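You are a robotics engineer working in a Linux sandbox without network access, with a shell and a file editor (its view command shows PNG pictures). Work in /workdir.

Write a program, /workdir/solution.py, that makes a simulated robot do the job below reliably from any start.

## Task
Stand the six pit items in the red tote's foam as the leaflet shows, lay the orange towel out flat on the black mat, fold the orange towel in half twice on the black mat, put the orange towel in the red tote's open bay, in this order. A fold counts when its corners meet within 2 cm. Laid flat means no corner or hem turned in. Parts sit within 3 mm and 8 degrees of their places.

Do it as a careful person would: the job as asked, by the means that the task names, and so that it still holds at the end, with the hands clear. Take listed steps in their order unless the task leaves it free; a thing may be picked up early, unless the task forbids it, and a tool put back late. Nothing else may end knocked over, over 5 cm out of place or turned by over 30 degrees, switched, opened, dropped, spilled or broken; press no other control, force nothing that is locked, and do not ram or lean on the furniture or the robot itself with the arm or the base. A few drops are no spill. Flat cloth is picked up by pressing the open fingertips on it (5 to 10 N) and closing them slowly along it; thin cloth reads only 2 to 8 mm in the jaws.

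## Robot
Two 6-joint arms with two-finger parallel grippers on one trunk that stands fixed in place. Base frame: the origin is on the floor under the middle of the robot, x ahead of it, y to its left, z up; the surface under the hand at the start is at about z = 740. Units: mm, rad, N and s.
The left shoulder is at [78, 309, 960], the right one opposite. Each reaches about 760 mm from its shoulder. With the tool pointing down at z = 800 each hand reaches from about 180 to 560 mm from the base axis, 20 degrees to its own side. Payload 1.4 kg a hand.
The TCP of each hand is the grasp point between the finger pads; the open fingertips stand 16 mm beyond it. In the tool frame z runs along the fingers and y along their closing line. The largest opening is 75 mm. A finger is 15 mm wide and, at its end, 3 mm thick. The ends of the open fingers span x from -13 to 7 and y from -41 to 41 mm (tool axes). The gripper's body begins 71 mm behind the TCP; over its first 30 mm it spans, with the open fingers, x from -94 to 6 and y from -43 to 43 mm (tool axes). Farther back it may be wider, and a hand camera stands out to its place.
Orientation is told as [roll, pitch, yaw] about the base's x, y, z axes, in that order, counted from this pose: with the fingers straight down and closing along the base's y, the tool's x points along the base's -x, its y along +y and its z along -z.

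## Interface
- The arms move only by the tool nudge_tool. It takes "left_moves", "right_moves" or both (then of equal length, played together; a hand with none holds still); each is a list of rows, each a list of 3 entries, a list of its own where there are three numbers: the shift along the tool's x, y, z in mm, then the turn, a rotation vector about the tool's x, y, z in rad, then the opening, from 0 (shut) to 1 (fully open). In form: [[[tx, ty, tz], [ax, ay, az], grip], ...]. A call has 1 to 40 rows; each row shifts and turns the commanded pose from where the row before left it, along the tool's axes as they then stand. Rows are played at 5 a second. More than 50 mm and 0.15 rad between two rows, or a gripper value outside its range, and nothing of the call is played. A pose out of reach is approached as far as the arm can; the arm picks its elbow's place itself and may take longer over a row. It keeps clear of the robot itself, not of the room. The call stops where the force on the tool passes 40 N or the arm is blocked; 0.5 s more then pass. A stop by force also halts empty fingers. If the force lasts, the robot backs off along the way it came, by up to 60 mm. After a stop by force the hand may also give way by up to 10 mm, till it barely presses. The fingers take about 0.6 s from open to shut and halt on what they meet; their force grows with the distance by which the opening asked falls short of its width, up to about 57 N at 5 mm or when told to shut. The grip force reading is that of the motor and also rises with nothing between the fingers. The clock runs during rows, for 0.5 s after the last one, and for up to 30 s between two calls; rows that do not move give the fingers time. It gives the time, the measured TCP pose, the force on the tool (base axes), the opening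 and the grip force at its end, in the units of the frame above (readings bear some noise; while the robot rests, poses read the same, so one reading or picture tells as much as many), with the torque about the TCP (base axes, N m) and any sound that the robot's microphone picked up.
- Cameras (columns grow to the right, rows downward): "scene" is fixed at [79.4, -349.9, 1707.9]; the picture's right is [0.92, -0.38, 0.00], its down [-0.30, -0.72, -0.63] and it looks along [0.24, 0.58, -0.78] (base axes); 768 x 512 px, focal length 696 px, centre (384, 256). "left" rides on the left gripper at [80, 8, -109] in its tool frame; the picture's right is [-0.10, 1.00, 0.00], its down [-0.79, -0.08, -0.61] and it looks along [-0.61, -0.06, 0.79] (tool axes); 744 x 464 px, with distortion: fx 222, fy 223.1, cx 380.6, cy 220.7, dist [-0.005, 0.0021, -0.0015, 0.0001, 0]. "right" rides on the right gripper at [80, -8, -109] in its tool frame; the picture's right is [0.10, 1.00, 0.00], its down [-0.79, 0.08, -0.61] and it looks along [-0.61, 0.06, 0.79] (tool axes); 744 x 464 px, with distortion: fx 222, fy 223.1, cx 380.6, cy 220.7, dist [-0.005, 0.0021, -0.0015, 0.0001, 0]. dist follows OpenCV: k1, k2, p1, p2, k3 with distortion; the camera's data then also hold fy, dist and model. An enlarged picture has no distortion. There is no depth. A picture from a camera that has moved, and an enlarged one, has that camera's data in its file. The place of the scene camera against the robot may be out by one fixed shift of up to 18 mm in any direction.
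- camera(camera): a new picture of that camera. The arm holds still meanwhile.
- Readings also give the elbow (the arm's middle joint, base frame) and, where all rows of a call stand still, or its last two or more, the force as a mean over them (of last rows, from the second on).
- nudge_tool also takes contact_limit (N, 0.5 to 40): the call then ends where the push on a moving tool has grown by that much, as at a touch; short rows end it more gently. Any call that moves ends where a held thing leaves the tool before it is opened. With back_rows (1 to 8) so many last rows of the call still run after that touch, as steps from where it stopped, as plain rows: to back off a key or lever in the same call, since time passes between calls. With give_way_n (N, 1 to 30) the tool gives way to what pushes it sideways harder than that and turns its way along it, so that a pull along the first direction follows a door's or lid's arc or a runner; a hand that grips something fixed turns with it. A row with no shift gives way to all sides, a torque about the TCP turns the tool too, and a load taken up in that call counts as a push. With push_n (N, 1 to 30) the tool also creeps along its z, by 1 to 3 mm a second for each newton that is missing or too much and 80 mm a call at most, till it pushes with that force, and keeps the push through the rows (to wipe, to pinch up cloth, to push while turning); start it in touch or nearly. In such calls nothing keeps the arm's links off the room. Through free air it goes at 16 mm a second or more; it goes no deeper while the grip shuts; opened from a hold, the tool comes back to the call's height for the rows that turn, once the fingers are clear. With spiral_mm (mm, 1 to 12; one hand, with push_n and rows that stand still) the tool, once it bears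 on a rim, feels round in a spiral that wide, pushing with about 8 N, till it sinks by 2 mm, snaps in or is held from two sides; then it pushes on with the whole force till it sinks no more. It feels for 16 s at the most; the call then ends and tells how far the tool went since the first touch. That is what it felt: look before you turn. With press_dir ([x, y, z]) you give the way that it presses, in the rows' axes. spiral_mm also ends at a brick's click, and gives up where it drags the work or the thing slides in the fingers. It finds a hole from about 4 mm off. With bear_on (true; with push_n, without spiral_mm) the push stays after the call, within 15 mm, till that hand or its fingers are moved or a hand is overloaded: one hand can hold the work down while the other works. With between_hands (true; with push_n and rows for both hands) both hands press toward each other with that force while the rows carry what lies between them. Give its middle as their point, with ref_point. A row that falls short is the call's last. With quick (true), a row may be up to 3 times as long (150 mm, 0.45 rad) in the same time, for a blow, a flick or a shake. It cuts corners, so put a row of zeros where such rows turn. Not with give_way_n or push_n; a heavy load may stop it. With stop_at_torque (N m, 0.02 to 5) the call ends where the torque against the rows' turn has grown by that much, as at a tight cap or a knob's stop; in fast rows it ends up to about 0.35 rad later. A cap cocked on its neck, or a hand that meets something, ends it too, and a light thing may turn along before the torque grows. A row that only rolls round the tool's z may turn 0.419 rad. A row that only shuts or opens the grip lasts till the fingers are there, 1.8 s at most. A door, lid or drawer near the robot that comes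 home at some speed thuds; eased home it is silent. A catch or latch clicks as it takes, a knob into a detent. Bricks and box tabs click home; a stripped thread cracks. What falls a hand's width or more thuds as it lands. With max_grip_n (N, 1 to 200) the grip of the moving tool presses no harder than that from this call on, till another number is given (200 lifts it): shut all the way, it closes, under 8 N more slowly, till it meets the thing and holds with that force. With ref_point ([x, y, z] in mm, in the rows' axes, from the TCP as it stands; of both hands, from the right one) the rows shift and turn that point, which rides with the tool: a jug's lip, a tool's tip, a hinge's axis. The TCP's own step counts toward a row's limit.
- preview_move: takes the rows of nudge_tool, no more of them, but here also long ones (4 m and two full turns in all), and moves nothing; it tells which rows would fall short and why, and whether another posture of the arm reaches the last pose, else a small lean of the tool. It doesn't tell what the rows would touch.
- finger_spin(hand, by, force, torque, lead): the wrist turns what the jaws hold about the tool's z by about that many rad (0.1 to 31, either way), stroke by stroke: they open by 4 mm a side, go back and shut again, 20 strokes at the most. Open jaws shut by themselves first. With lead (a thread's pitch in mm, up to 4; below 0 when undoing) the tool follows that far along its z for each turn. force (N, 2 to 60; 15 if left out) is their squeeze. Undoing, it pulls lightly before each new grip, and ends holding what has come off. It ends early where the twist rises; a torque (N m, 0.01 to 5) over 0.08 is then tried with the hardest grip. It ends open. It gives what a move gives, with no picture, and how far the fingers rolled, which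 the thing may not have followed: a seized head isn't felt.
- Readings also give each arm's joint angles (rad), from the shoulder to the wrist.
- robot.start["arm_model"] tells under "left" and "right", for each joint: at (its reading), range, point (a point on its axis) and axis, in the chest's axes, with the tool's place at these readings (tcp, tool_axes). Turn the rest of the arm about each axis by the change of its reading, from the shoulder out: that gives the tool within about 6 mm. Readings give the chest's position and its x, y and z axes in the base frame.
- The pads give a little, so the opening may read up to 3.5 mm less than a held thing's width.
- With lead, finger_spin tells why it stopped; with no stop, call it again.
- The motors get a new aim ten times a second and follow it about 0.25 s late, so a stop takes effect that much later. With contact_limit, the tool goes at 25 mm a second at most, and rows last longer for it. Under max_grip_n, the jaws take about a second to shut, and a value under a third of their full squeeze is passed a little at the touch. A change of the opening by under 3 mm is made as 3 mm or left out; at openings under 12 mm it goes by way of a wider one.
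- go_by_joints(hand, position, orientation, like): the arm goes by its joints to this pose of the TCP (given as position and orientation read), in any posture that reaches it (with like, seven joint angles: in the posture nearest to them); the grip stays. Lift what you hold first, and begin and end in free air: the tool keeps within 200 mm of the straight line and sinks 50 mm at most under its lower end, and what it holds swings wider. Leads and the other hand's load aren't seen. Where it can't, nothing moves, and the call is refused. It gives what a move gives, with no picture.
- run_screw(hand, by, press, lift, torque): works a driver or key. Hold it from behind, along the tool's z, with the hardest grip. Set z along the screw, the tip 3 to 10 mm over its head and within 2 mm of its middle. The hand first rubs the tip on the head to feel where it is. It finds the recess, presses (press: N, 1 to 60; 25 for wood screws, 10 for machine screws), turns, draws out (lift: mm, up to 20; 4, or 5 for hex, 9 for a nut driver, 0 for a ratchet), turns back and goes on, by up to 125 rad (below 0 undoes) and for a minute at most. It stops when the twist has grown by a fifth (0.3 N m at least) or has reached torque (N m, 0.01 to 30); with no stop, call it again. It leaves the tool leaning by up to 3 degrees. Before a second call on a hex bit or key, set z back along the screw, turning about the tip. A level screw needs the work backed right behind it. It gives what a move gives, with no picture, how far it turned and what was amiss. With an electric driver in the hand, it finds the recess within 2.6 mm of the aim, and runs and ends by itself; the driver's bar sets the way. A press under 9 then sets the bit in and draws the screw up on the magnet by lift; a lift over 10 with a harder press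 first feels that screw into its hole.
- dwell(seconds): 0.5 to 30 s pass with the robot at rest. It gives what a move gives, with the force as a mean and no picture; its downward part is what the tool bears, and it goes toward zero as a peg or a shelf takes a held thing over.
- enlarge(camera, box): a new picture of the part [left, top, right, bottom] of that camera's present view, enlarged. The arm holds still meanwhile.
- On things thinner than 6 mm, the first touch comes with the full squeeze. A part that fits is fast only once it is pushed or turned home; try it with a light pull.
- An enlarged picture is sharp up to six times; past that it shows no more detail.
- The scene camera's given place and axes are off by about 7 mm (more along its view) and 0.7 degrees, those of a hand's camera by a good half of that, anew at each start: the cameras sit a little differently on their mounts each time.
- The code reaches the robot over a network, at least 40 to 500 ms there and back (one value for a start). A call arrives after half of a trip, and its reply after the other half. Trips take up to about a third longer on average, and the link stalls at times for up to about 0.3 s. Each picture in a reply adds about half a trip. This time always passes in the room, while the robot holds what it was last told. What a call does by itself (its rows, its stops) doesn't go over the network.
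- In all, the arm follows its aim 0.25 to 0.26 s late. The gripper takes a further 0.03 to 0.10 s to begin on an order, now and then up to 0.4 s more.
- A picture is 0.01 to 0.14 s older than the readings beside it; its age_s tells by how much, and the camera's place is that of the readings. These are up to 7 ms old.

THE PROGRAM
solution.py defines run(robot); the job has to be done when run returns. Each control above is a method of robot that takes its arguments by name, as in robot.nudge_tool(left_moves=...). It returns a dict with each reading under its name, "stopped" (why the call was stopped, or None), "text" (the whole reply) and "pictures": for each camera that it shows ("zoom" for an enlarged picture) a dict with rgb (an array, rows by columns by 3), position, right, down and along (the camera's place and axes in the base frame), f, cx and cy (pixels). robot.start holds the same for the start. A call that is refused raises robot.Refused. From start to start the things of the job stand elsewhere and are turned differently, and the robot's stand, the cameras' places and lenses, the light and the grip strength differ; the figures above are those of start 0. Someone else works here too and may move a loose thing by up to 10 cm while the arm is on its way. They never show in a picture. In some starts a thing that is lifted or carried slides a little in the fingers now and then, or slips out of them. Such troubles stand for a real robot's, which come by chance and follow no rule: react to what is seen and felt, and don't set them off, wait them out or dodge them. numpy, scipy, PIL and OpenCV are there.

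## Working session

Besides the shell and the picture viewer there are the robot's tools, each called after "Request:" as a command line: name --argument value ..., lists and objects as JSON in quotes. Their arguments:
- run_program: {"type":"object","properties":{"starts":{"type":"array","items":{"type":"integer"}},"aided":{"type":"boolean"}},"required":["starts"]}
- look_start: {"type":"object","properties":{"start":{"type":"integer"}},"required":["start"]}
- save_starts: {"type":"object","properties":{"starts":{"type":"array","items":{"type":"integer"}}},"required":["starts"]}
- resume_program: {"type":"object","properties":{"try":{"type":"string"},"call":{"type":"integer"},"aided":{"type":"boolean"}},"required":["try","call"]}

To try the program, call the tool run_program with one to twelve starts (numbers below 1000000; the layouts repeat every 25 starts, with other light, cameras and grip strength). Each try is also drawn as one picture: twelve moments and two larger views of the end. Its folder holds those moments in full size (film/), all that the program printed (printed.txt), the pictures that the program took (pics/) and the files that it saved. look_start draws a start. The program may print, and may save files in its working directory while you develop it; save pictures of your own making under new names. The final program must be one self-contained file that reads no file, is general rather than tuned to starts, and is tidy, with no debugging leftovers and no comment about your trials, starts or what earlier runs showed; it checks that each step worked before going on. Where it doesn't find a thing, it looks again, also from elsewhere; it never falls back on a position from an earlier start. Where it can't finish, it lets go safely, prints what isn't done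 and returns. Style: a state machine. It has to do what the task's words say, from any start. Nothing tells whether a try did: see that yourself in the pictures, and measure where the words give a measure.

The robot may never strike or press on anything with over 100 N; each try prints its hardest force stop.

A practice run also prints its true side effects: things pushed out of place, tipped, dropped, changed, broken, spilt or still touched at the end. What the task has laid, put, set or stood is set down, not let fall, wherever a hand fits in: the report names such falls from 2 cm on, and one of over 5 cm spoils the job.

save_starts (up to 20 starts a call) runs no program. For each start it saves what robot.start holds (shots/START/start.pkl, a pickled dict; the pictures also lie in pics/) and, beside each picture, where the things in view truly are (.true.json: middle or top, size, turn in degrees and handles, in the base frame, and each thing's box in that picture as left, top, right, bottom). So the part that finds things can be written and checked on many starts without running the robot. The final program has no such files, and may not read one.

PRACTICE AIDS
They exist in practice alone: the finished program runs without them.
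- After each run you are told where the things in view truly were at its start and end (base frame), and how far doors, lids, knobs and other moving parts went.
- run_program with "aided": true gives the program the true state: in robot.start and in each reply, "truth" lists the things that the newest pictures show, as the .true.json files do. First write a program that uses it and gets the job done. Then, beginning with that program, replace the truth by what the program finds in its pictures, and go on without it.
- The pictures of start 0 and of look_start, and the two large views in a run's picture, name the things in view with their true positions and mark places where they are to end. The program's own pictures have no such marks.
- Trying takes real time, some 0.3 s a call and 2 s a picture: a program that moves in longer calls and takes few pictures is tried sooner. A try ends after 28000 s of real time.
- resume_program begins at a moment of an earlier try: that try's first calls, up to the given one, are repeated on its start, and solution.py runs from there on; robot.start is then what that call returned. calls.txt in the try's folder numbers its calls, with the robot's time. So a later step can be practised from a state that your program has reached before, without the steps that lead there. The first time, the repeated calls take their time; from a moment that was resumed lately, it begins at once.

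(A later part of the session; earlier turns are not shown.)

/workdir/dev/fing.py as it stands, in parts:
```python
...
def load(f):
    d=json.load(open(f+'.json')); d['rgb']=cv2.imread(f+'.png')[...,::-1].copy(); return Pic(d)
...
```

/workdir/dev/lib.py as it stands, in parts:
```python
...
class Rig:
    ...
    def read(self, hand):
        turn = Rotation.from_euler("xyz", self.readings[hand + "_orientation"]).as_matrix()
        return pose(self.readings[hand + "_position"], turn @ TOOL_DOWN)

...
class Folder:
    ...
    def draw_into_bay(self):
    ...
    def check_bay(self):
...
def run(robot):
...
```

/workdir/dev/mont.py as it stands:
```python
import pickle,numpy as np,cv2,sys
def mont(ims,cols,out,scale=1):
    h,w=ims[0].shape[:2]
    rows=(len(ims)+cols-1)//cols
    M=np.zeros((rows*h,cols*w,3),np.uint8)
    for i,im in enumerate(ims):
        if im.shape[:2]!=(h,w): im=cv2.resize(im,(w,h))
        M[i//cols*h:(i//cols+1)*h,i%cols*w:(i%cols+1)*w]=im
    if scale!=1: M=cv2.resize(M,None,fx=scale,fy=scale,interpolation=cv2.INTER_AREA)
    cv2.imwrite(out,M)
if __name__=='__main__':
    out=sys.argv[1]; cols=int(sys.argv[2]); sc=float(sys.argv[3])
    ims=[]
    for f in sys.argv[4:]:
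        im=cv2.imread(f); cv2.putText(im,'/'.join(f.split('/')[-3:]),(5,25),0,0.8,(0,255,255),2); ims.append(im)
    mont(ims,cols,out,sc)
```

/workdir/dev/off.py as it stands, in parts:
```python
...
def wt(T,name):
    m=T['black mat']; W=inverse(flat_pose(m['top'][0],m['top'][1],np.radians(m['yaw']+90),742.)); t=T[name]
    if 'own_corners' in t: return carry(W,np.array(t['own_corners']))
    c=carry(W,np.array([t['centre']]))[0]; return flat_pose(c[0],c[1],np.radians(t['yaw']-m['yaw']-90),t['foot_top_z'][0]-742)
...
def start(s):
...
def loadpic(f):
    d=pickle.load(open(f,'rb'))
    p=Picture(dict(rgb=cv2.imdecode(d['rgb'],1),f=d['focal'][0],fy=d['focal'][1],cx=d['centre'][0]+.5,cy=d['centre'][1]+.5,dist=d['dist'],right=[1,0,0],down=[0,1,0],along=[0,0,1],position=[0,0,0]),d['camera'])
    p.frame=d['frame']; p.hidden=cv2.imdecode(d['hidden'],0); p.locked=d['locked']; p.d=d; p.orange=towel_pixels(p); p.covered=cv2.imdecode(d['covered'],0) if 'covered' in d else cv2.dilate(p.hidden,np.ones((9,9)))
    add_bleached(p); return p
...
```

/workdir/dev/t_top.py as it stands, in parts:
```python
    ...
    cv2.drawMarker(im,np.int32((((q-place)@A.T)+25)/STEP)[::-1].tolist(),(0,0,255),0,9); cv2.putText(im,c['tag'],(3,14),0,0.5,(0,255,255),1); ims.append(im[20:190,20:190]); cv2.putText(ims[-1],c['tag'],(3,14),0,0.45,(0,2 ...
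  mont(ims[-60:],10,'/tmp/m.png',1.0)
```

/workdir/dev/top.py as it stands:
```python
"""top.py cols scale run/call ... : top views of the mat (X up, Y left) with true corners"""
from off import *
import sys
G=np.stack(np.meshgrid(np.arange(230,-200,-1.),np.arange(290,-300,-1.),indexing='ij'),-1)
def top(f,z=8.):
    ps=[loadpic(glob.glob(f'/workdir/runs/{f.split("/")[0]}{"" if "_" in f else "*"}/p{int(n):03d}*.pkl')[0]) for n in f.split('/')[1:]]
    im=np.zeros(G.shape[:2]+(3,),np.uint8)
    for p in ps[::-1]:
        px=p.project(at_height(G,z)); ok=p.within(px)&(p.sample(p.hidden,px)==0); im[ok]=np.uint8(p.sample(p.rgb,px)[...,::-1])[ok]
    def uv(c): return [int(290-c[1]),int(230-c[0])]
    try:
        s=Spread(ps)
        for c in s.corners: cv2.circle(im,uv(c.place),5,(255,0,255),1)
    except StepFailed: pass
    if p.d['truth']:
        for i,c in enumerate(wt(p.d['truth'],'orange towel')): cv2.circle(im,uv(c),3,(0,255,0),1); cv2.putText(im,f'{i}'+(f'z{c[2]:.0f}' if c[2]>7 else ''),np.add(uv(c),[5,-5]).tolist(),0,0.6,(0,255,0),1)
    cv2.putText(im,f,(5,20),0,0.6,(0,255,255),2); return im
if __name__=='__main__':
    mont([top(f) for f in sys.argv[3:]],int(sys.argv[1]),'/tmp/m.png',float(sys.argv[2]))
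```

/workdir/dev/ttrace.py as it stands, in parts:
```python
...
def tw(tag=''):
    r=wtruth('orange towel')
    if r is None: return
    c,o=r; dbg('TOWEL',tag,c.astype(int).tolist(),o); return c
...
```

```bash
cd /workdir/dev; n=$(grep -n "STATE bring_down" ../runs/091_start212/log.txt | cut -d: -f1); sed -n "$((n-12)),$((n+62))p" ../runs/091_start212/log.txt | grep -v "     fix" | cut -c1-230; python3 t_rg.py '091*' 2>&1 | cut -c1-250; for r in ../runs/090_* ../runs/089*; do grep -E "GAP survey [0-9]|STATE check_bay" $r/log.txt | grep -B1 -A1 check_bay | grep GAP| cut -c14-75 | tr '\n' ' '; echo ${r:8}; done | grep '\['
```

```text
  UNSEEN corner [-71. 206.] true-seen [-22, -25, 6] [71, -52, 59]
  [343] camera camera=right t=None real=3.6  
  UNSEEN corner [ -90. -209.] true-seen [14, -8, 4] [91, 34, 59]
  [344] nudge_tool lx5 p[506.0, 315.3, 825.7] F[4.0, -0.6, -1.1] w5.8 g9.6 rx5 p[521.0, 7.9, 819.9] F[-0.2, 0.9, -0.1] w4.8 g52.6 quick=False t=527.0 real=7.4  
  [345] camera camera=left t=None real=2.1  
  corner [-92. 182.] true-seen [-1, -1, 6] [51, -28, 61]
  [346] camera camera=right t=None real=3.7  
  corner [ -75. -217.] true-seen [-1, 1, 4] [42, 43, 60]
  [347] nudge_tool lx4 p[485.9, 296.7, 824.2] F[2.7, -0.8, -0.4] w5.8 g9.0 rx4 p[533.8, -3.1, 829.2] F[-1.3, 1.0, 0.1] w4.8 g52.9 quick=False t=529.4 real=6.3  
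STATE bring_down   call 347 real 1157
  [348] camera camera=left t=None real=1.8  
  corner [-91. 182.] true-seen [-2, -1, 6] [30, -46, 60]
  [349] camera camera=right t=None real=2.7  
  UNSEEN corner [ -75. -217.] true-seen [-1, 0, 4] [56, 30, 69]
  [350] nudge_tool lx5 p[462.8, 295.7, 805.7] F[3.0, -1.2, -1.4] w5.8 g9.5 rx5 p[503.2, -4.7, 804.7] F[3.2, 3.5, -1.0] w4.8 g52.8 quick=False t=531.9 real=7.1  
  [351] camera camera=left t=None real=1.5  
  corner [-90. 182.] true-seen [-3, -1, 6] [6, -47, 42]
  [352] camera camera=right t=None real=2.3  
  corner [ -76. -217.] true-seen [0, 0, 4] [28, 27, 45]
  [353] nudge_tool lx3 p[454.9, 295.8, 792.3] F[1.6, -1.7, 0.2] w5.8 g9.3 rx3 p[494.6, -3.2, 790.7] F[4.7, 2.5, -1.3] w4.8 g53.6 quick=False t=533.9 real=3.8  
  [354] nudge_tool rx2 p[489.0, -5.1, 789.0] F[1.8, 1.5, -0.5] w4.8 g53.1  t=534.9 real=3.2  
  [355] nudge_tool rx8 p[486.4, -28.0, 815.5] F[3.4, 3.8, -2.9] w48.0 g0.1  t=537.3 real=8.9  
  [356] nudge_tool rx4 p[491.6, -21.0, 887.3] F[2.6, 3.2, -1.5] w48.0 g0.0 quick=False t=538.8 real=4.4  
  [357] nudge_tool lx2 p[458.7, 295.0, 791.4] F[-0.8, -3.5, 2.0] w6.2 g11.2 quick=False t=539.8 real=2.9  
  [358] nudge_tool lx3 p[457.1, 304.1, 789.7] F[1.1, -4.9, 3.0] w6.5 g13.7  t=541.0 real=3.5  
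  [359] nudge_tool lx2 p[454.2, 308.1, 786.7] F[-2.3, -4.1, 2.0] w6.8 g14.4  t=542.0 real=2.5  
  [360] nudge_tool lx8 p[442.5, 360.6, 803.2] F[0.2, 0.4, -1.6] w48.5 g0.0  t=544.4 real=5.0  
  [361] nudge_tool lx4 p[449.4, 338.1, 878.3] F[-0.3, 0.6, -1.4] w48.5 g0.1 quick=False t=545.8 real=3.3  
STATE check_folds   call 361 real 1211
  [362] nudge_tool rx13 p[209.2, -384.6, 1001.1] F[0.4, 2.4, -0.9] w48.0 g0.0 quick=False t=549.1 real=11.7  
  [363] nudge_tool lx6 p[476.0, 142.9, 969.3] F[-4.0, 1.6, -2.0] w0.0 g40.2 quick=False t=551.1 real=4.5  
  [364] camera camera=left t=None real=1.4  
Setback: the towel is not in sight.
STATE recover   call 364 real 1229
  [365] nudge_tool lx3 p[476.9, 142.5, 969.7] F[-2.1, 0.5, 0.9] w50.0 g0.0  t=553.4 real=4.1  
  [366] nudge_tool lx10 p[208.9, 381.9, 1000.1] F[2.4, -0.1, 2.6] w50.0 g0.1 quick=False t=556.1 real=4.5  
STATE check_folds   call 366 real 1238
  [367] nudge_tool lx10 p[476.5, 144.6, 965.3] F[-5.2, 1.1, -2.0] w0.0 g26.6 quick=False t=558.8 real=4.7  
  [368] camera camera=left t=None real=1.4  
Setback: the towel is not in sight.
STATE recover   call 368 real 1245
  [369] nudge_tool lx3 p[478.1, 144.0, 965.1] F[-0.4, -0.3, 0.2] w50.0 g0.0  t=560.9 real=3.4  
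  [370] nudge_tool lx10 p[205.7, 380.7, 1000.7] F[0.9, 0.6, 2.6] w50.0 g0.1 quick=False t=563.5 real=4.8  
STATE check_folds   call 370 real 1253
  [371] nudge_tool lx11 p[476.3, 141.5, 969.5] F[-7.5, 3.5, -3.2] w0.0 g37.6 quick=False t=566.5 real=5.8  
  [372] camera camera=left t=None real=1.4  
Setback: the towel is not in sight.
STATE recover   call 372 real 1261
  [373] nudge_tool lx3 p[477.4, 142.1, 969.3] F[-3.1, 0.5, -0.3] w50.0 g0.0  t=568.7 real=4.0  
  [374] nudge_tool lx10 p[207.5, 383.9, 1000.1] F[1.0, 0.0, 2.3] w50.0 g0.0 quick=False t=571.4 real=4.5  
STATE check_folds   call 374 real 1269
  [375] nudge_tool lx11 p[477.8, 144.5, 969.5] F[-4.9, 1.6, -1.6] w0.0 g37.6 quick=False t=574.3 real=5.4  
  [376] camera camera=left t=None real=1.3  
Setback: the towel is not in sight.
STATE recover   call 376 real 1276
  [377] nudge_tool lx3 p[478.5, 143.5, 969.8] F[-2.3, 1.5, -1.6] w50.0 g0.0  t=576.5 real=3.4  
  [378] nudge_tool lx11 p[210.4, 382.2, 999.6] F[0.6, -0.1, 1.6] w50.0 g0.0 quick=False t=579.3 real=4.9  
STATE check_folds   call 378 real 1285
  [379] nudge_tool lx10 p[478.7, 145.6, 968.2] F[-4.5, 1.2, -2.0] w0.0 g39.6 quick=False t=582.0 real=5.9  
  [380] camera camera=left t=None real=1.5  
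Setback: the towel is not in sight.
STATE recover   call 380 real 1293
  [381] nudge_tool lx3 p[478.5, 144.9, 968.1] F[-4.2, 1.9, -1.7] w50.0 g0.1  t=583.9 real=3.3  
091 200 l w 7.6 lean 12.0 tilt 59 y -34 z 19 F[ 1 -4] | y -13 z  3 F[ 1 -1] STOP | y -11 z  8 F[1 4]
091 201 r w 7.0 lean -3.0 tilt 60 y -37 z 14 F[ 3 -3] | y -15 z  4 F[ 2 -1] STOP | y -10 z 14 F[0 1]
091 202 r w 4.7 lean 0.0 tilt 60 y -33 z  6 F[ 0 -1] | y -20 z  5 F[ 2 -1] STOP | y -14 z 17 F[0 2]
091 203 r w 8.6 lean 0.0 tilt 60 y -34 z  4 F[ 2 -2] | y -10 z  4 F[ 2 -1] STOP | y  -5 z 13 F[0 1]
091 204 l w 8.2 lean 12.0 tilt 59 y -33 z 12 F[-1 -2] | y -12 z  3 F[ 0 -1] STOP | y  -8 z  9 F[2 2]
091 204 l w 0.0 lean 24.0 tilt -17 y -30 z 11 F[-6  6] | y -29 z  4 F[ 1 -1] | y -20 z  1 F[-5  6]
091 204 l w 0.0 lean 22.0 tilt 6 y -30 z 25 F[-3 10] | y -34 z 28 F[1 1] | y -30 z 25 F[-1 11]
091 204 l w 3.2 lean 22.0 tilt -1 y -35 z 30 F[-1  0] STOP | y  -3 z 16 F[-4 -2] | y  -0 z 34 F[2 4]
091 206 r w 9.6 lean -3.0 tilt 62 y -32 z  4 F[1 1] | y  -3 z  5 F[2 0] STOP | y  -0 z 16 F[1 1]
091 214 r w 8.6 lean 3.0 tilt 59 y -36 z  4 F[-1  2] | y  -7 z  4 F[-6  3] | y   5 z  9 F[1 3]
091 215 r w 9.0 lean 6.0 tilt 58 y -35 z  4 F[-3  3] | y  -4 z  5 F[-6  3] | y   8 z  8 F[1 3]
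091 216 r w 6.9 lean -3.0 tilt 60 y -35 z 14 F[ 3 -3] | y  -1 z  4 F[-6  4] | y   7 z  8 F[0 3]
091 220 r w 0.0 lean 3.0 tilt 60 y -26 z  2 F[-1  0] STOP | y -39 z 15 F[ 2 -2] | y -22 z  3 F[1 0] STOP
091 220 r w 7.8 lean 3.0 tilt 60 y -33 z 16 F[ 0 -2] | y -13 z  4 F[ 1 -2] STOP | y  -8 z 12 F[1 3]
 26 [[8, 15, 1], [11, 14, 9], [18, 19, 20]] at [-88. 162.   3.  20 [[9, 15, 1], [14, 15, 7], [11, 2, 19]] at [ -38. -295.     090_start175
 10 [[6, 7, 4], [1, 0, 18], [3, -3, 26]] at [-76. 157.   3.]  9 [[5, 7, 4], [1, 1, 14], [2, -2, 23]] at [ -35. -328.    5.] 090_start177
 14 [[6, 7, 3], [-3, -1, 17], [-2, -5, 25]] at [-97. 161.   3.  14 [[6, 6, 4], [-3, 1, 14], [-4, -5, 22]] at [ -36. -318.     090_start178
 20 [[17, 12, 3], [10, 8, 10], [-2, 11, 17]] at [-83. 168.   3  28 [[25, 9, 4], [17, 9, 9], [-3, 7, 14]] at [ -11. -290.    5 090_start179
 26 [[10, 13, 0], [1, -12, 21], [6, -7, 29]] at [-95. 185.   3  33 [[10, 17, 0], [-2, -14, 18], [3, -10, 23]] at [ -11. -301. 090_start181
 19 [[13, 7, 5], [13, 7, 23], [19, 0, 25]] at [-159.  185.      17 [[11, 4, 6], [15, 2, 22], [17, -3, 25]] at [ -23. -307.    090_start188
 20 [[12, 6, 5], [2, -4, 18], [0, -10, 25]] at [-111.  174.     21 [[11, 2, 6], [3, -4, 12], [-4, -13, 22]] at [ -19. -310.   090_start193
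 15 [[5, 6, 3], [-9, 0, 10], [0, 3, 19]] at [-67. 158.   3.]  13 [[4, 6, 4], [-9, 1, 11], [-3, 4, 17]] at [ -29. -320.    5 090_start197
 14 [[2, 5, 5], [6, 13, 14], [2, 5, 18]] at [-75. 138.   3.]  13 [[3, 6, 5], [7, 11, 13], [2, 4, 17]] at [ -36. -289.    5. 089_start150
 10 [[4, 4, 4], [7, 7, 15], [10, -3, 18]] at [-51. 204.   5.]  10 [[3, 5, 5], [4, 10, 14], [4, 0, 18]] at [ -50. -304.    6. 089_start151
 8 [[2, 4, 7], [-3, -3, 17], [0, -4, 23]] at [-64. 188.   3.]  21 [[5, 1, 16], [1, -3, 20], [-8, -16, 20]] at [  -6. -276.   089_start153
 21 [[3, 5, 5], [-4, -15, 11], [0, -6, 12]] at [-92. 147.   3.  25 [[8, 12, 5], [-3, -11, 10], [-3, -7, 16]] at [ -36. -290.  089_start154
 22 [[-2, -7, 5], [8, 7, 6], [1, -14, 17]] at [-62. 189.   3.]  22 [[5, 10, 5], [-1, -4, 6], [-2, -11, 17]] at [   1. -275.   089_start156
 14 [[8, 6, 1], [13, 7, 21], [9, 0, 27]] at [-85. 181.   6.]  14 [[5, 5, 3], [12, 8, 17], [7, -4, 22]] at [ -22. -301.    6 089_start159
 8 [[-4, -2, 5], [-4, 0, 14], [0, -7, 22]] at [-80. 177.   4.]  14 [[-4, 2, 5], [-1, 4, 14], [-2, -10, 20]] at [ -37. -290.   089_start162
 22 [[-14, -18, 3], [-2, -1, 12], [-1, -2, 18]] at [-122.  203  23 [[-15, -17, 5], [0, 1, 11], [-6, -6, 19]] at [  -6. -269.  089_start163
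 8 [[4, -2, 6], [7, 0, 18], [4, -7, 20]] at [-103.  171.    3.  8 [[3, 0, 6], [5, 1, 15], [1, -7, 18]] at [ -51. -292.    5.] 089_start164
```

View /workdir/runs/091_start212/film.png

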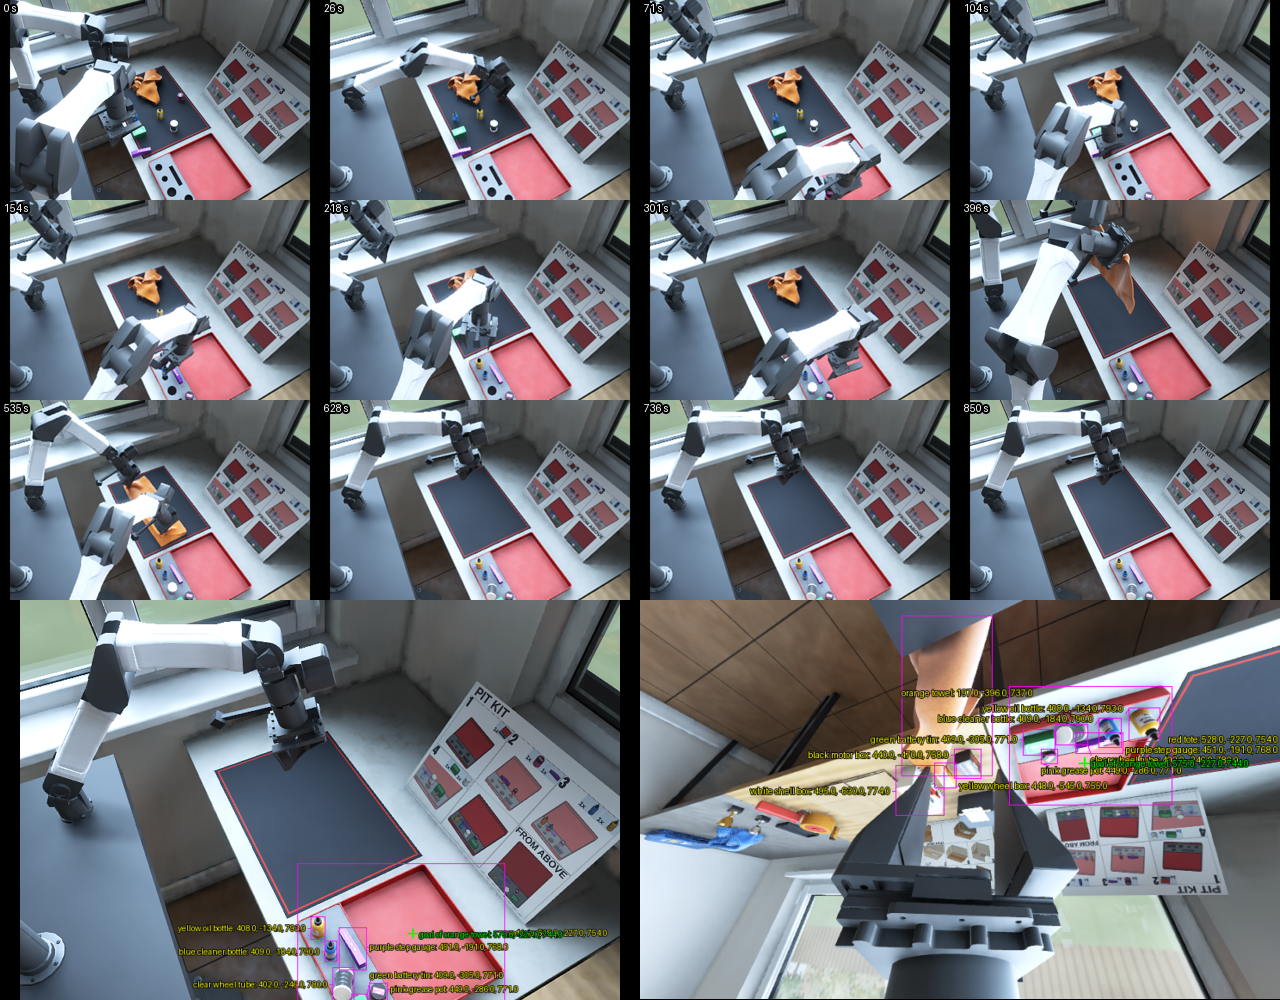

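```bash
cd /workdir/dev; ls ../runs/091_start212/film | tail -4; grep -l "clings" ../runs/*/log.txt; for s in 204 215; do n=$(grep -n "STATE check_bay" ../runs/091_start$s/log.txt | head -1| cut -d: -f1); sed -n "$((n)),$((n+14))p" ../runs/091_start$s/log.txt | cut -c1-200; done; for s in 202 216 214; do n=$(grep -n "STATE take_ridge" ../runs/091_start$s/log.txt | head -1| cut -d: -f1); sed -n "$((n)),$((n+32))p" ../runs/091_start$s/log.txt | grep -E "nudge|STATE|PINCH" | cut -c1-250; done
```

```text
08_535s.png
09_628s.png
10_736s.png
11_850s.png
../runs/087_start140/log.txt
STATE check_bay   call 746 real 3535
  [747] nudge_tool lx7 p[415.1, 4.3, 895.1] F[2.2, -3.4, 0.0] w0.0 g39.0 quick=False t=1559.4 real=2.7  
  [748] camera camera=left t=None real=1.8  
     fix left 65 1.00 d [ 0.1 -0.1 -0.1] [ 0.  -0.3  0.1] sd [0.5 0.5 0.3] tote [  -4.29 -394.61   -0.02]
  [749] enlarge camera=left box=[208, 0, 574, 228] t=None real=2.1  ['2.03 times; it has an f, cx and cy of its own']
     fix left 51 1.00 d [ 0.  0. -0.] [ 0.  -0.1 -0. ] sd [0.5 0.5 0.3] tote [  -4.29 -394.61   -0.02]
  [750] nudge_tool lx4 p[432.1, 70.1, 855.7] F[-1.8, -0.3, -0.2] w0.0 g39.3 quick=False t=1563.0 real=1.9  
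  [751] camera camera=left t=None real=1.7  
     fix left 91 0.96 d [ 0.1  0.1 -0.1] [-0.2  0.1  0.4] sd [0.4 0.5 0.2] tote [  -4.28 -394.61   -0.02]
  [752] enlarge camera=left box=[151, 65, 504, 285] t=None real=1.8  ['2.10 times; it has an f, cx and cy of its own']
     fix left 47 1.00 d [0. 0. 0.] [ 0.  0. -0.] sd [0.4 0.4 0.3] tote [  -4.28 -394.61   -0.02]
  BOX 0.26 [  60. -405.] [207. 153.] (-33,-487 0.0) (9,-290 5.4T) (149,-344 1.6) (107,-514 1.3)
TOWEL  [[6, -306, 26], [8, -291, 5], [18, -288, 11], [16, -306, 18]] 0.27
   GAP survey 21 [[10, 3, 6], [8, -15, 13], [-2, -15, 21]] at [   8. -291.    5.]
Setback: the towel is not all in the bay.
STATE check_bay   call 751 real 3433
  [752] nudge_tool rx7 p[442.5, -193.6, 910.0] F[-4.3, -0.3, -1.5] w0.0 g41.0 quick=False t=1619.2 real=1.2  
  [753] camera camera=right t=None real=1.3  
     fix right 159 1.00 d [ 0.2 -0.1 -0.1] [ 0.4 -0.3  0.4] sd [0.5 0.3 0.3] tote [ -11.97 -400.33   -0.04]
  [754] enlarge camera=right box=[209, 0, 541, 207] t=None real=1.5  ['2.24 times; it has an f, cx and cy of its own']
     fix right 51 1.00 d [ 0.  0. -0.] [ 0.  0. -0.] sd [0.4 0.3 0.2] tote [ -11.97 -400.35   -0.04]
  [755] nudge_tool rx4 p[392.1, -260.4, 851.7] F[3.1, 0.7, -0.6] w0.0 g40.8 quick=False t=1622.8 real=1.2  
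  [756] camera camera=right t=None real=1.3  
     fix right 133 0.96 d [-0.  -0.   0.1] [ 0.4  0.3 -0.1] sd [0.3 0.4 0.4] tote [ -11.98 -400.36   -0.04]
  [757] enlarge camera=right box=[269, 89, 573, 278] t=None real=1.3  ['2.44 times; it has an f, cx and cy of its own']
     fix right 34 0.94 d [-0.  0.  0.] [ 0.   0.  -0.1] sd [0.3 0.4 0.3] tote [ -11.99 -400.37   -0.04]
  BOX 0.22 [  24. -435.] [200. 146.] (-42,-520 7.7) (-43,-496 0.0) (-42,-338 3.3T) (96,-346 0.1) (104,-528 0.4)
TOWEL  [[-46, -353, 26], [-45, -352, 5], [-52, -352, 10], [-45, -338, 21]] 0.25
   GAP survey 15 [[-7, 0, 5], [0, 14, 16], [-1, -1, 21]] at [ -45. -352.    5.]
Setback: the towel is not all in the bay.
STATE take_ridge   call 510 real 1797
  [511] nudge_tool lx8 p[204.7, 381.0, 997.3] F[1.6, 0.0, 1.5] w0.0 g35.7 quick=False t=800.0 real=4.5  
  [512] nudge_tool rx16 p[452.8, 105.9, 881.4] F[-0.2, -0.8, 0.3] w55.0 g0.0 quick=False t=804.0 real=3.6  
  [514] nudge_tool rx6 p[462.7, 135.0, 822.2] F[-6.3, -3.6, 1.3] w55.0 g0.0  t=806.6 real=2.5  
  [516] nudge_tool rx4 p[462.1, 136.0, 798.0] F[-1.9, -1.3, 2.2] w55.0 g0.0  t=808.4 real=1.4  
  [517] nudge_tool rx2 p[463.1, 138.0, 798.2] F[0.2, -0.1, 1.5] w55.0 g0.1  t=809.5 real=1.1  
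  [518] nudge_tool rx2 p[459.4, 135.6, 791.8] F[-1.5, -1.2, 1.0] w55.0 g0.0  t=810.5 real=0.8  
  [519] nudge_tool rx5 p[458.5, 136.0, 775.6] F[-3.8, -3.6, 4.8] w55.0 g0.1 contact_limit=12 t=812.1 real=1.4  
  [520] nudge_tool rx8 p[469.9, 148.3, 776.2] F[4.9, 2.5, -0.7] w54.6 g0.0 contact_limit=18 t=814.0 real=2.2 stopped in row 6 (right hand): the force on the tool changed by as much as was asked; the commanded pose now lies on the row's line, as far a
  [521] nudge_tool rx3 p[454.6, 137.4, 776.1] F[-1.0, -1.6, 1.2] w54.6 g0.0  t=815.3 real=1.1  
  [522] nudge_tool rx9 p[457.4, 151.3, 776.7] F[3.6, 2.0, -1.1] w54.6 g0.0 contact_limit=18 t=817.2 real=1.9 stopped in row 6 (right hand): the force on the tool changed by as much as was asked; the commanded pose now lies on the row's line, as far a
  [523] nudge_tool rx3 p[447.3, 138.7, 777.6] F[0.3, 0.2, -1.2] w55.0 g0.0  t=818.4 real=1.3  
  [524] nudge_tool rx11 p[454.9, 152.3, 776.8] F[4.5, 2.0, -1.0] w54.6 g0.0 contact_limit=18 t=820.6 real=2.3 stopped in row 8 (right hand): the force on the tool changed by as much as was asked; the commanded pose now lies on the row's line, as far 
  [525] nudge_tool rx11 p[454.6, 145.6, 768.3] F[-0.3, -0.2, 1.9] w7.0 g5.1  t=823.4 real=6.9  
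  [526] nudge_tool rx5 p[453.2, 120.5, 795.1] F[7.2, 4.6, -3.1] w4.7 g51.9  t=825.0 real=4.3  
  PINCH right [15. 17.] closing 90.0 lean 0.0 width 4.7 tips [  9. -21.  47.] true
STATE draw_into_bay   call 526 real 1837
  [527] nudge_tool rx15 p[477.9, -63.5, 817.2] F[3.0, 0.7, -1.1] w4.3 g51.5 quick=False t=828.8 real=10.7  
  [529] nudge_tool rx21 p[474.0, -321.5, 787.4] F[-3.1, 0.6, 1.1] w4.3 g51.7 quick=False t=834.1 real=14.9  
  [530] nudge_tool rx8 p[472.6, -343.2, 853.1] F[0.8, 0.4, -1.0] w42.1 g0.0  t=836.3 real=4.6  
  [531] nudge_tool rx4 p[474.1, -348.7, 873.1] F[2.0, -0.6, 0.0] w42.1 g0.0 quick=False t=837.8 real=0.9  
STATE check_bay   call 531 real 1871
  [532] nudge_tool rx7 p[479.4, -238.4, 900.1] F[5.1, 0.9, -0.2] w0.0 g37.2 quick=False t=840.0 real=1.2  
STATE take_ridge   call 483 real 1847
  [484] nudge_tool lx8 p[208.7, 383.4, 1000.5] F[2.7, -0.4, 0.9] w0.0 g39.7 quick=False t=815.4 real=2.4  
  [485] nudge_tool rx16 p[437.6, 116.1, 882.9] F[-4.1, -3.7, 0.2] w55.5 g0.0 quick=False t=819.4 real=2.2  
  [487] nudge_tool rx6 p[436.5, 141.9, 820.7] F[-4.1, -3.2, 1.1] w55.5 g0.0  t=822.1 real=1.6  
  [489] nudge_tool rx3 p[436.6, 142.3, 803.1] F[-2.5, -1.7, 1.8] w55.5 g0.1  t=823.6 real=0.9  
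  [490] nudge_tool rx2 p[436.0, 142.2, 801.4] F[-3.7, -2.7, 1.9] w55.5 g0.1  t=824.7 real=0.6  
  [491] nudge_tool rx6 p[436.5, 142.9, 781.9] F[-4.2, -2.7, 3.6] w55.5 g0.0 contact_limit=12 t=826.6 real=1.1  
  [492] nudge_tool rx8 p[445.7, 154.7, 783.2] F[3.6, 2.3, -0.8] w55.5 g0.1 contact_limit=18 t=828.5 real=1.8 stopped in row 6 (right hand): the force on the tool changed by as much as was asked; the commanded pose now lies on the row's line, as far a
  [493] nudge_tool rx3 p[432.5, 143.2, 783.4] F[4.2, 3.9, -2.4] w55.5 g0.0  t=829.7 real=1.4  
  [494] nudge_tool rx9 p[440.6, 164.2, 783.4] F[4.2, 3.1, 0.0] w55.2 g0.0 contact_limit=18 t=832.0 real=4.3 stopped in row 8 (right hand): the force on the tool changed by as much as was asked; the commanded pose now lies on the row's line, as far al
  [495] nudge_tool rx4 p[432.3, 142.8, 792.9] F[5.2, 3.3, -2.7] w55.5 g0.1  t=833.5 real=3.1  
  [496] nudge_tool rx11 p[437.7, 176.7, 782.6] F[-4.2, -5.4, 4.1] w55.2 g0.1 contact_limit=18 t=836.3 real=4.3  
  [497] nudge_tool rx11 p[437.6, 172.7, 765.9] F[0.0, 0.2, 2.7] w7.2 g18.0  t=839.2 real=10.1  
  [498] nudge_tool rx5 p[430.6, 146.3, 783.8] F[4.2, 2.4, -3.1] w6.9 g17.2  t=840.9 real=6.1  
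  PINCH right [-4. 12.] closing 92.0 lean -3.0 width 6.9 tips [-8. -6. 29.] true
STATE draw_into_bay   call 498 real 1893
  [499] nudge_tool rx16 p[474.2, -60.1, 815.9] F[3.3, 0.2, -1.9] w6.6 g16.1 quick=False t=844.8 real=12.0  
  [501] nudge_tool rx22 p[477.1, -325.6, 788.2] F[-4.0, 1.1, 1.0] w6.3 g13.4 quick=False t=850.4 real=15.5  
  [502] nudge_tool rx8 p[473.6, -343.5, 852.6] F[-1.3, 0.5, -1.7] w42.0 g0.1  t=852.6 real=5.7  
  [503] nudge_tool rx5 p[469.5, -352.7, 873.7] F[2.7, -1.5, 0.6] w42.0 g0.1 quick=False t=854.3 real=0.9  
STATE check_bay   call 503 real 1929
  [504] nudge_tool rx9 p[490.3, -219.5, 909.4] F[-5.4, -2.3, -0.9] w0.0 g41.7 quick=False t=856.9 real=1.7  
  [507] nudge_tool rx7 p[475.8, -317.4, 856.0] F[-6.9, -0.1, -0.5] w0.0 g41.0 quick=False t=860.3 real=2.3  
STATE take_ridge   call 443 real 1406
  [444] nudge_tool lx9 p[209.2, 380.0, 996.4] F[1.9, -0.3, 1.8] w0.0 g46.3 quick=False t=658.1 real=3.5  
  [445] nudge_tool rx18 p[466.6, 152.7, 890.5] F[-7.4, -7.4, -1.7] w54.5 g0.1 quick=False t=662.4 real=3.4  
  [447] nudge_tool rx6 p[473.6, 175.0, 830.7] F[-7.5, -5.5, 2.4] w54.5 g0.1  t=664.9 real=2.2  
  [449] nudge_tool rx4 p[473.9, 176.8, 813.3] F[-1.7, -1.7, 1.9] w54.5 g0.0  t=666.5 real=1.2  
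  [450] nudge_tool rx2 p[466.9, 172.3, 797.2] F[-4.4, -2.5, 1.5] w54.5 g0.0  t=667.5 real=0.8  
  [451] nudge_tool rx2 p[469.6, 174.9, 803.9] F[-3.9, -1.5, -0.1] w54.5 g0.1  t=668.5 real=0.8  
  [452] nudge_tool rx5 p[469.7, 175.4, 785.7] F[-2.4, -1.3, 2.3] w54.5 g0.1 contact_limit=12 t=670.0 real=1.4  
  [453] nudge_tool rx8 p[477.8, 203.8, 785.2] F[-4.1, -6.2, 2.7] w54.5 g0.1 contact_limit=18 t=672.2 real=3.7  
  [454] nudge_tool rx11 p[473.0, 204.1, 771.0] F[1.9, 1.1, 2.9] w8.6 g50.0  t=675.0 real=8.3  
  [455] nudge_tool rx5 p[467.8, 177.2, 786.9] F[6.3, 5.5, -3.2] w8.6 g50.0  t=676.5 real=5.8  
  PINCH right [-19.   2.] closing 96.0 lean 3.0 width 8.6 tips [-18. -18.  29.] true
STATE draw_into_bay   call 455 real 1443
  [456] nudge_tool rx16 p[534.0, -15.9, 821.7] F[5.0, 2.5, -1.4] w8.6 g50.2 quick=False t=680.5 real=17.2  
  [458] nudge_tool rx23 p[537.2, -280.5, 791.0] F[-4.5, 0.7, 1.0] w8.2 g49.7 quick=False t=686.0 real=21.5  
  [459] nudge_tool rx8 p[533.6, -300.6, 856.3] F[1.2, -0.1, -2.3] w42.2 g0.0  t=688.2 real=8.6  
  [460] nudge_tool rx4 p[534.3, -307.0, 888.4] F[-9.6, 4.7, -0.8] w42.2 g0.0 quick=False t=689.6 real=1.0  
STATE check_bay   call 460 real 1493
  [461] nudge_tool rx6 p[518.8, -195.6, 902.9] F[4.4, 1.4, 0.8] w0.0 g46.2 quick=False t=691.5 real=1.4  
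```

```bash
cd /workdir/dev; cat t_rg.py; cat rounds.py | head -30; grep -n "def mont" -A8 off.py
```

```text
from off import *
import re
for f in sorted(sum((glob.glob(f'/workdir/runs/{p}/log.txt') for p in sys.argv[1:]),[])):
    L=open(f).read(); run=f.split('/')[-2]
    for m in re.finditer(r'STATE take_ridge.*?\n(.*?)  PINCH (\w+) \[(.*?)\].*?lean (\S+) width (\S+)',L,re.S):
        b=m[1]; n=re.findall(r'\[(\d+)\] camera',b)[-1]; d=pickle.load(open(glob.glob(f[:-7]+f'p{int(n):03d}_*')[0],'rb')); g=np.array([float(x) for x in m[3].split()])
        ls=b.split('\n'); i=max(k for k,l in enumerate(ls) if '] camera' in l); pos=lambda l:carry(d['base'],np.array([eval(re.search(r' p(\[.*?\])',l)[1])]))[0]
        last=[l for l in ls[:i] if 'nudge' in l][-1]; T=d['tools'][m[2]]; off=T[:3,3]-pos(last)
        low=min((T[:3,:3]@[0,s*27.5,16] for s in(1,-1)),key=lambda v:v[2]); o=[]
        for l in [l for l in ls[i:] if 'nudge' in l][-4:-1]:
            w=float(re.search(r' w(\S+)',l)[1]); lw=min((T[:3,:3]@[0,s*w/2,16] for s in(1,-1)),key=lambda v:v[2]); p=pos(l)+off+lw
            o.append('y%4.0f z%3.0f F%s%s'%(p[1]-g[1],p[2],np.round(d['base'][:3,:3]@eval(re.search(r' F(\[.*?\])',l)[1]))[1:].astype(int),' STOP' if 'stopped' in l else ''))
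        print(run[:3],run[9:],m[2][0],'w',m[5],'lean',m[4],'tilt %.0f'%np.degrees(np.arctan2(T[1,2],-T[2,2])),' | '.join(o))
from top import *
import re
num=lambda s:np.array([float(x) for x in re.findall(r'-?\d+\.?\d*',s)])
def rounds(pat):
    out=[]
    for f in sorted(glob.glob(f'/workdir/runs/{pat}/log.txt')):
        run=f.split('/')[-2]; on=False; cur=None; prev=None
        for l in open(f):
            if l.startswith('STATE inspect'): cams=[]; on=True
            m=re.match(r'\s*\[(\d+)\] enlarge',l)
            if m and on: cams.append(m[1])
            if l.startswith('  BOX') and on:
                on=False; cur=dict(run=run,cams=cams,share=float(l.split()[1]),pinches=[],span=0,acts=[],prev=cur,box=l); out.append(cur)
                if cur['prev']: cur['prev']['next']=cur
            if cur is None or on: continue
            if l.startswith('TOWEL  ') and 'true' not in cur: cur['true']=num(l)[:12].reshape(4,3)
            if l.startswith('  PINCH'): cur['pinches'].append((l.split()[1],num(l)[:2]))
            if l.startswith('  SPAN'): cur['span']=num(l)[0]
            if l.startswith('STATE'): cur['acts'].append(l.split()[1])
    return out
def pics(r): return [loadpic(glob.glob(f'/workdir/runs/{r["run"]}/p{int(n):03d}*.pkl')[0]) for n in r['cams']]
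```

```bash
cd /workdir/dev; cat > t_st.py <<'EOF'
from off import *
import re
ims=[]
for f in sorted(sum((glob.glob(f'/workdir/runs/{p}/log.txt') for p in sys.argv[1:]),[])):
    L=open(f).read(); run=f.split('/')[-2]; fn=lambda n:glob.glob(f[:-7]+f'p{int(n):03d}_*')[0]; pk=lambda n:pickle.load(open(fn(n),'rb'))
    for m in re.finditer(r'  PINCH (\w+) [^\n]*width (\S+)[^\n]*\nSTATE draw_into_bay(.*?)STATE check_bay(.*?)BOX',L,re.S):
        ns=[re.findall(r'\[(\d+)\] camera',L[:m.start()])[-1],re.findall(r'\[(\d+)\] camera',m[3])[0],re.findall(r'\[(\d+)\] enlarge',m[4])[0]]
        Ts=[wt(pk(n)['truth'],'orange towel') for n in ns]
        if any(T is None for T in Ts): continue
        o=np.argsort(Ts[2][:,2]); print(run[1:3],run[9:],m[1][0],m[2],*[(T[o[1:],1]-T[o[0],1]).round().astype(int) for T in Ts])
        if run[:3]=='091':
            for n in ns[1:]:
                im=cv2.resize(np.ascontiguousarray(np.uint8(loadpic(fn(n)).rgb)[...,::-1]),(744,464)); cv2.putText(im,run[9:]+' w'+m[2],(5,40),0,1.4,(0,255,0),3); ims.append(im)
mont(ims,6,'/tmp/m.png',0.36)
EOF
python3 t_st.py '089*' '090*' '091*'
```

```text
89 150 r 6.0 [ 5 13  5] [ 5 12  2] [ 6 11  4]
89 151 r 8.3 [ 4  7 -3] [ 4  8 -3] [ 5 10  0]
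89 153 r 4.2 [ 4 -3 -4] [  4  -3 -13] [  1  -3 -16]
89 154 l 5.1 [  5 -15  -6] [  6 -16 -10] [ 12 -11  -7]
89 156 r 8.5 [  7  -6 -13] [  8  -6 -14] [ 10  -4 -11]
89 159 r 8.7 [6 7 0] [ 6  8 -4] [ 5  8 -4]
89 162 r 4.0 [-2  0 -7] [ -2   1 -13] [  2   4 -10]
89 163 r 5.5 [-18  -1  -2] [-21  -1  -6] [-17   1  -6]
89 164 r 8.0 [-2  0 -7] [-2 -1 -9] [ 0  1 -7]
90 175 l 2.3 [15 14 19] [16 16 14] [15 15  2]
90 177 r 8.8 [ 7  0 -3] [ 8  0 -5] [ 7  1 -2]
90 178 r 9.8 [ 7 -1 -5] [ 6 -1 -6] [ 6  1 -5]
90 179 l 3.0 [12  8 11] [12  7  6] [9 9 7]
90 181 r 8.8 [ 13 -11  -6] [ 15 -13  -8] [ 16 -15 -11]
90 188 r 8.4 [8 7 1] [8 6 0] [ 4  2 -4]
90 193 r 7.6 [  6  -4 -10] [  6  -3 -11] [  2  -4 -13]
90 197 r 9.1 [6 0 3] [6 0 3] [6 1 4]
91 200 l 7.6 [ 6 12  2] [ 7  9 -8] [ 3  6 -8]
91 201 r 7.0 [ 8 10  1] [  8   9 -13] [  4   5 -13]
91 202 r 4.7 [  4  -4 -10] [  3 -11 -21] [  3 -13 -20]
91 203 r 8.6 [ 5  5 -1] [ 5  5 -6] [ 3  3 -7]
91 204 l 8.2 [ 5 -7 -6] [  6  -9 -11] [  3 -15 -15]
91 204 l 3.2 [14 17  0] [16 21 16] [40 50 23]
91 206 r 9.6 [ 8  0 -5] [10 -4 -8] [11 -6 -8]
91 214 r 8.6 [-1  2 -7] [ 0  3 -8] [ 2  2 -8]
91 215 r 9.0 [-5 13 -3] [-4 12 -7] [ 0 14 -1]
91 216 r 6.9 [4 8 0] [  4   6 -14] [  1   3 -18]
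91 220 r 7.8 [ 4 10 -4] [ 4  9 -6] [ 6 11 -6]
```

View /tmp/m.png

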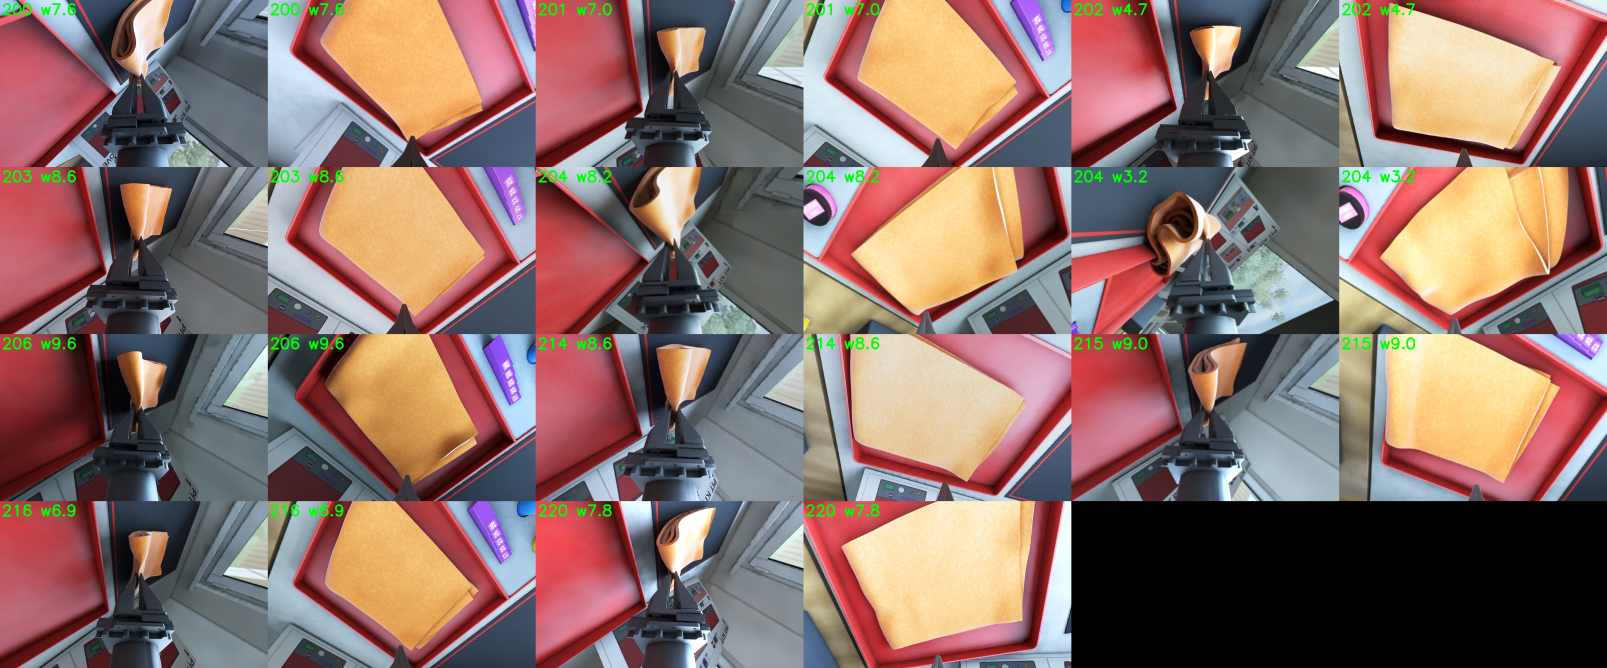

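```bash
cd /workdir/dev; python3 t_rg.py '084*' '087*' '088*' '089*' 2>&1 | cut -c1-250; grep -n "def take_ridge" -A16 ../old/src089/55_folding.py old/src089/55_folding.py 2>/dev/null | cut -d- -f3- | cut -c1-170; for r in ../runs/089* ../runs/09*; do grep -B4 "STATE draw_into_bay" $r/log.txt | grep nudge | tail -2 | grep -oE " w[0-9.]+ g[0-9.]+" | tr '\n' ' '; echo ${r:8}; done | grep w
```

```text
084 100 r w 7.3 lean 12.0 tilt 60 y -32 z  5 F[-2  0] STOP | y  -8 z  6 F[0 0] | y  -6 z 12 F[ 2 -1] STOP
084 102 r w 9.0 lean 0.0 tilt 59 y -36 z  2 F[-1  2] | y  -6 z  2 F[-3  3] | y   0 z  6 F[1 2]
084 112 r w 8.0 lean 6.0 tilt 60 y -35 z  2 F[-2  3] | y  -5 z  3 F[-3  3] | y   3 z 11 F[0 2]
084 113 r w 0.0 lean 0.0 tilt 60 y -37 z  3 F[-2  5] | y -34 z  4 F[2 0] STOP | y -31 z  7 F[0 2]
084 113 r w 3.1 lean 0.0 tilt 61 y -35 z  3 F[-3  5] | y -24 z  4 F[ 1 -1] STOP | y -20 z 11 F[1 2]
084 114 r w 7.6 lean 0.0 tilt 60 y -36 z  4 F[1 0] | y  -6 z  4 F[-5  2] | y  -0 z  9 F[0 2]
084 121 r w 8.9 lean 3.0 tilt 61 y -36 z  4 F[-4  4] | y  -8 z  6 F[-2  2] | y   0 z  9 F[3 1]
087 126 r w 9.3 lean 0.0 tilt 60 y -37 z  2 F[-4  4] | y -11 z  3 F[-4  3] | y  -1 z  7 F[0 3]
087 143 r w 7.0 lean 6.0 tilt 61 y -36 z  4 F[ 3 -2] STOP | y  -7 z 10 F[-6  2] | y  -3 z 15 F[-2  2]
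089 150 r w 6.0 lean 12.0 tilt 61 y -32 z  5 F[-4  4] | y -16 z  6 F[-4  0] STOP | y -13 z 10 F[ 6 -1]
089 151 r w 0.0 lean 0.0 tilt 61 y -34 z  3 F[0 1] | y -33 z  4 F[2 0] STOP | y -32 z 10 F[0 2]
089 151 r w 0.0 lean 0.0 tilt 59 y -34 z  4 F[-2  2] | y -28 z  4 F[2 0] STOP | y -24 z 11 F[1 2]
089 151 r w 8.3 lean 0.0 tilt 60 y -34 z  3 F[-5  5] | y -18 z  5 F[2 0] STOP | y -15 z 13 F[1 3]
089 153 r w 4.2 lean 0.0 tilt 60 y -35 z  3 F[-4  3] | y -23 z  4 F[2 0] STOP | y -19 z 13 F[0 1]
089 154 l w 5.1 lean 12.0 tilt 61 y -35 z  3 F[2 5] | y -26 z  4 F[0 0] STOP | y -25 z  7 F[2 3]
089 156 r w 8.5 lean -3.0 tilt 61 y -34 z  3 F[-5  5] | y -20 z  4 F[1 0] STOP | y -17 z 12 F[1 2]
089 159 r w 0.0 lean -3.0 tilt 62 y -34 z  3 F[-2  2] | y -30 z  3 F[ 2 -1] STOP | y -28 z  9 F[0 2]
089 159 r w 0.0 lean -3.0 tilt 61 y -35 z  3 F[-5  5] | y -32 z  4 F[2 0] STOP | y -31 z  9 F[1 1]
089 159 r w 8.7 lean -3.0 tilt 61 y -33 z  4 F[-4  6] | y   3 z  4 F[-7  5] | y  11 z  7 F[0 3]
089 162 r w 4.0 lean 6.0 tilt 61 y -34 z  5 F[-1  2] | y -25 z  6 F[2 1] STOP | y -20 z 15 F[1 1]
089 163 r w 0.0 lean 0.0 tilt 61 y -36 z  2 F[-7  7] | y -34 z  3 F[ 1 -1] STOP | y -33 z  6 F[1 1]
089 163 r w 5.5 lean 0.0 tilt 61 y -35 z  2 F[-4  4] | y -25 z  3 F[1 0] STOP | y -24 z  9 F[1 2]
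089 164 r w 8.0 lean 0.0 tilt 60 y -35 z  3 F[-5  4] | y -13 z  4 F[-8  7] | y   1 z  7 F[-1  4]
../old/src089/55_folding.py:160:    def take_ridge(self):
        """Slides one finger along the mat up to the ridge and closes the other down on it."""
        rig, cloth = self.rig, self.cloth
        hand = self.choose_hand([self.ridge_frame(), *self.way_to_bay()[1::2]], RIDGE_OPENING)
        goal, back = self.ridge_frame() @ self.grip, at_height(-22 * bearing(self.toward), 0.0)
        cloth.poise(hand, shifted(goal, back), RIDGE_OPENING)
        rig.lower(hand, shifted(goal @ FROM_TIPS, back - 3 * UP))
        rig.shift(hand, -1.5 * back - 10 * UP, speed=5, contact_limit=20)
        openings = np.linspace(RIDGE_OPENING, 0, 10)[[*range(1, 10), -1, -1]]
        to_lower_finger = -np.sign(goal[2, 1]) * goal[:3, 1] @ rig.calibration.base[:3, :3]
        rig.play({hand: shifted(rig.aim[hand], (RIDGE_OPENING - openings)[:, None] / 2 * to_lower_finger)}, {hand: openings})
        rig.shift(hand, back + 48 * UP, speed=12)
        cloth.take_hold(hand, goal)
        return self.draw_into_bay

    def draw_into_bay(self):
        self.cloth.steer({self.hand: self.way_to_bay()[:2] @ self.grip})
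 w6.4 g10.1  w6.0 g8.3 089_start150
 w8.3 g32.2  w8.3 g32.2 089_start151
 w6.1 g17.6  w4.2 g6.9 089_start153
 w5.1 g9.7  w5.1 g9.5 089_start154
 w8.5 g23.4  w8.5 g23.6 089_start156
 w9.0 g57.3  w8.7 g56.7 089_start159
 w4.2 g15.7  w4.0 g14.9 089_start162
 w5.8 g8.7  w5.5 g7.8 089_start163
 w8.0 g59.4  w8.0 g58.1 089_start164
 w2.3 g51.1  w2.3 g49.1 090_start175
 w9.0 g51.9  w8.8 g51.2 090_start177
 w9.8 g49.1  w9.8 g48.6 090_start178
 w3.2 g55.9  w3.0 g55.3 090_start179
 w42.6 g0.0  w8.8 g51.0 090_start181
 w8.4 g51.1  w8.4 g51.2 090_start188
 w7.6 g57.9  w7.6 g57.5 090_start193
 w4.8 g50.5  w4.8 g51.4 090_start195
 w9.5 g55.1  w9.1 g53.8 090_start197
 w7.6 g28.8  w7.6 g27.6 091_start200
 w7.0 g25.9  w7.0 g26.0 091_start201
 w7.0 g5.1  w4.7 g51.9 091_start202
 w8.6 g50.9  w8.6 g50.9 091_start203
 w3.2 g5.9  w3.2 g6.8 091_start204
 w9.6 g51.1  w9.6 g51.2 091_start206
 w8.6 g50.0  w8.6 g50.0 091_start214
 w9.0 g55.2  w9.0 g54.9 091_start215
 w7.2 g18.0  w6.9 g17.2 091_start216
 w8.1 g24.1  w7.8 g23.5 091_start220
```

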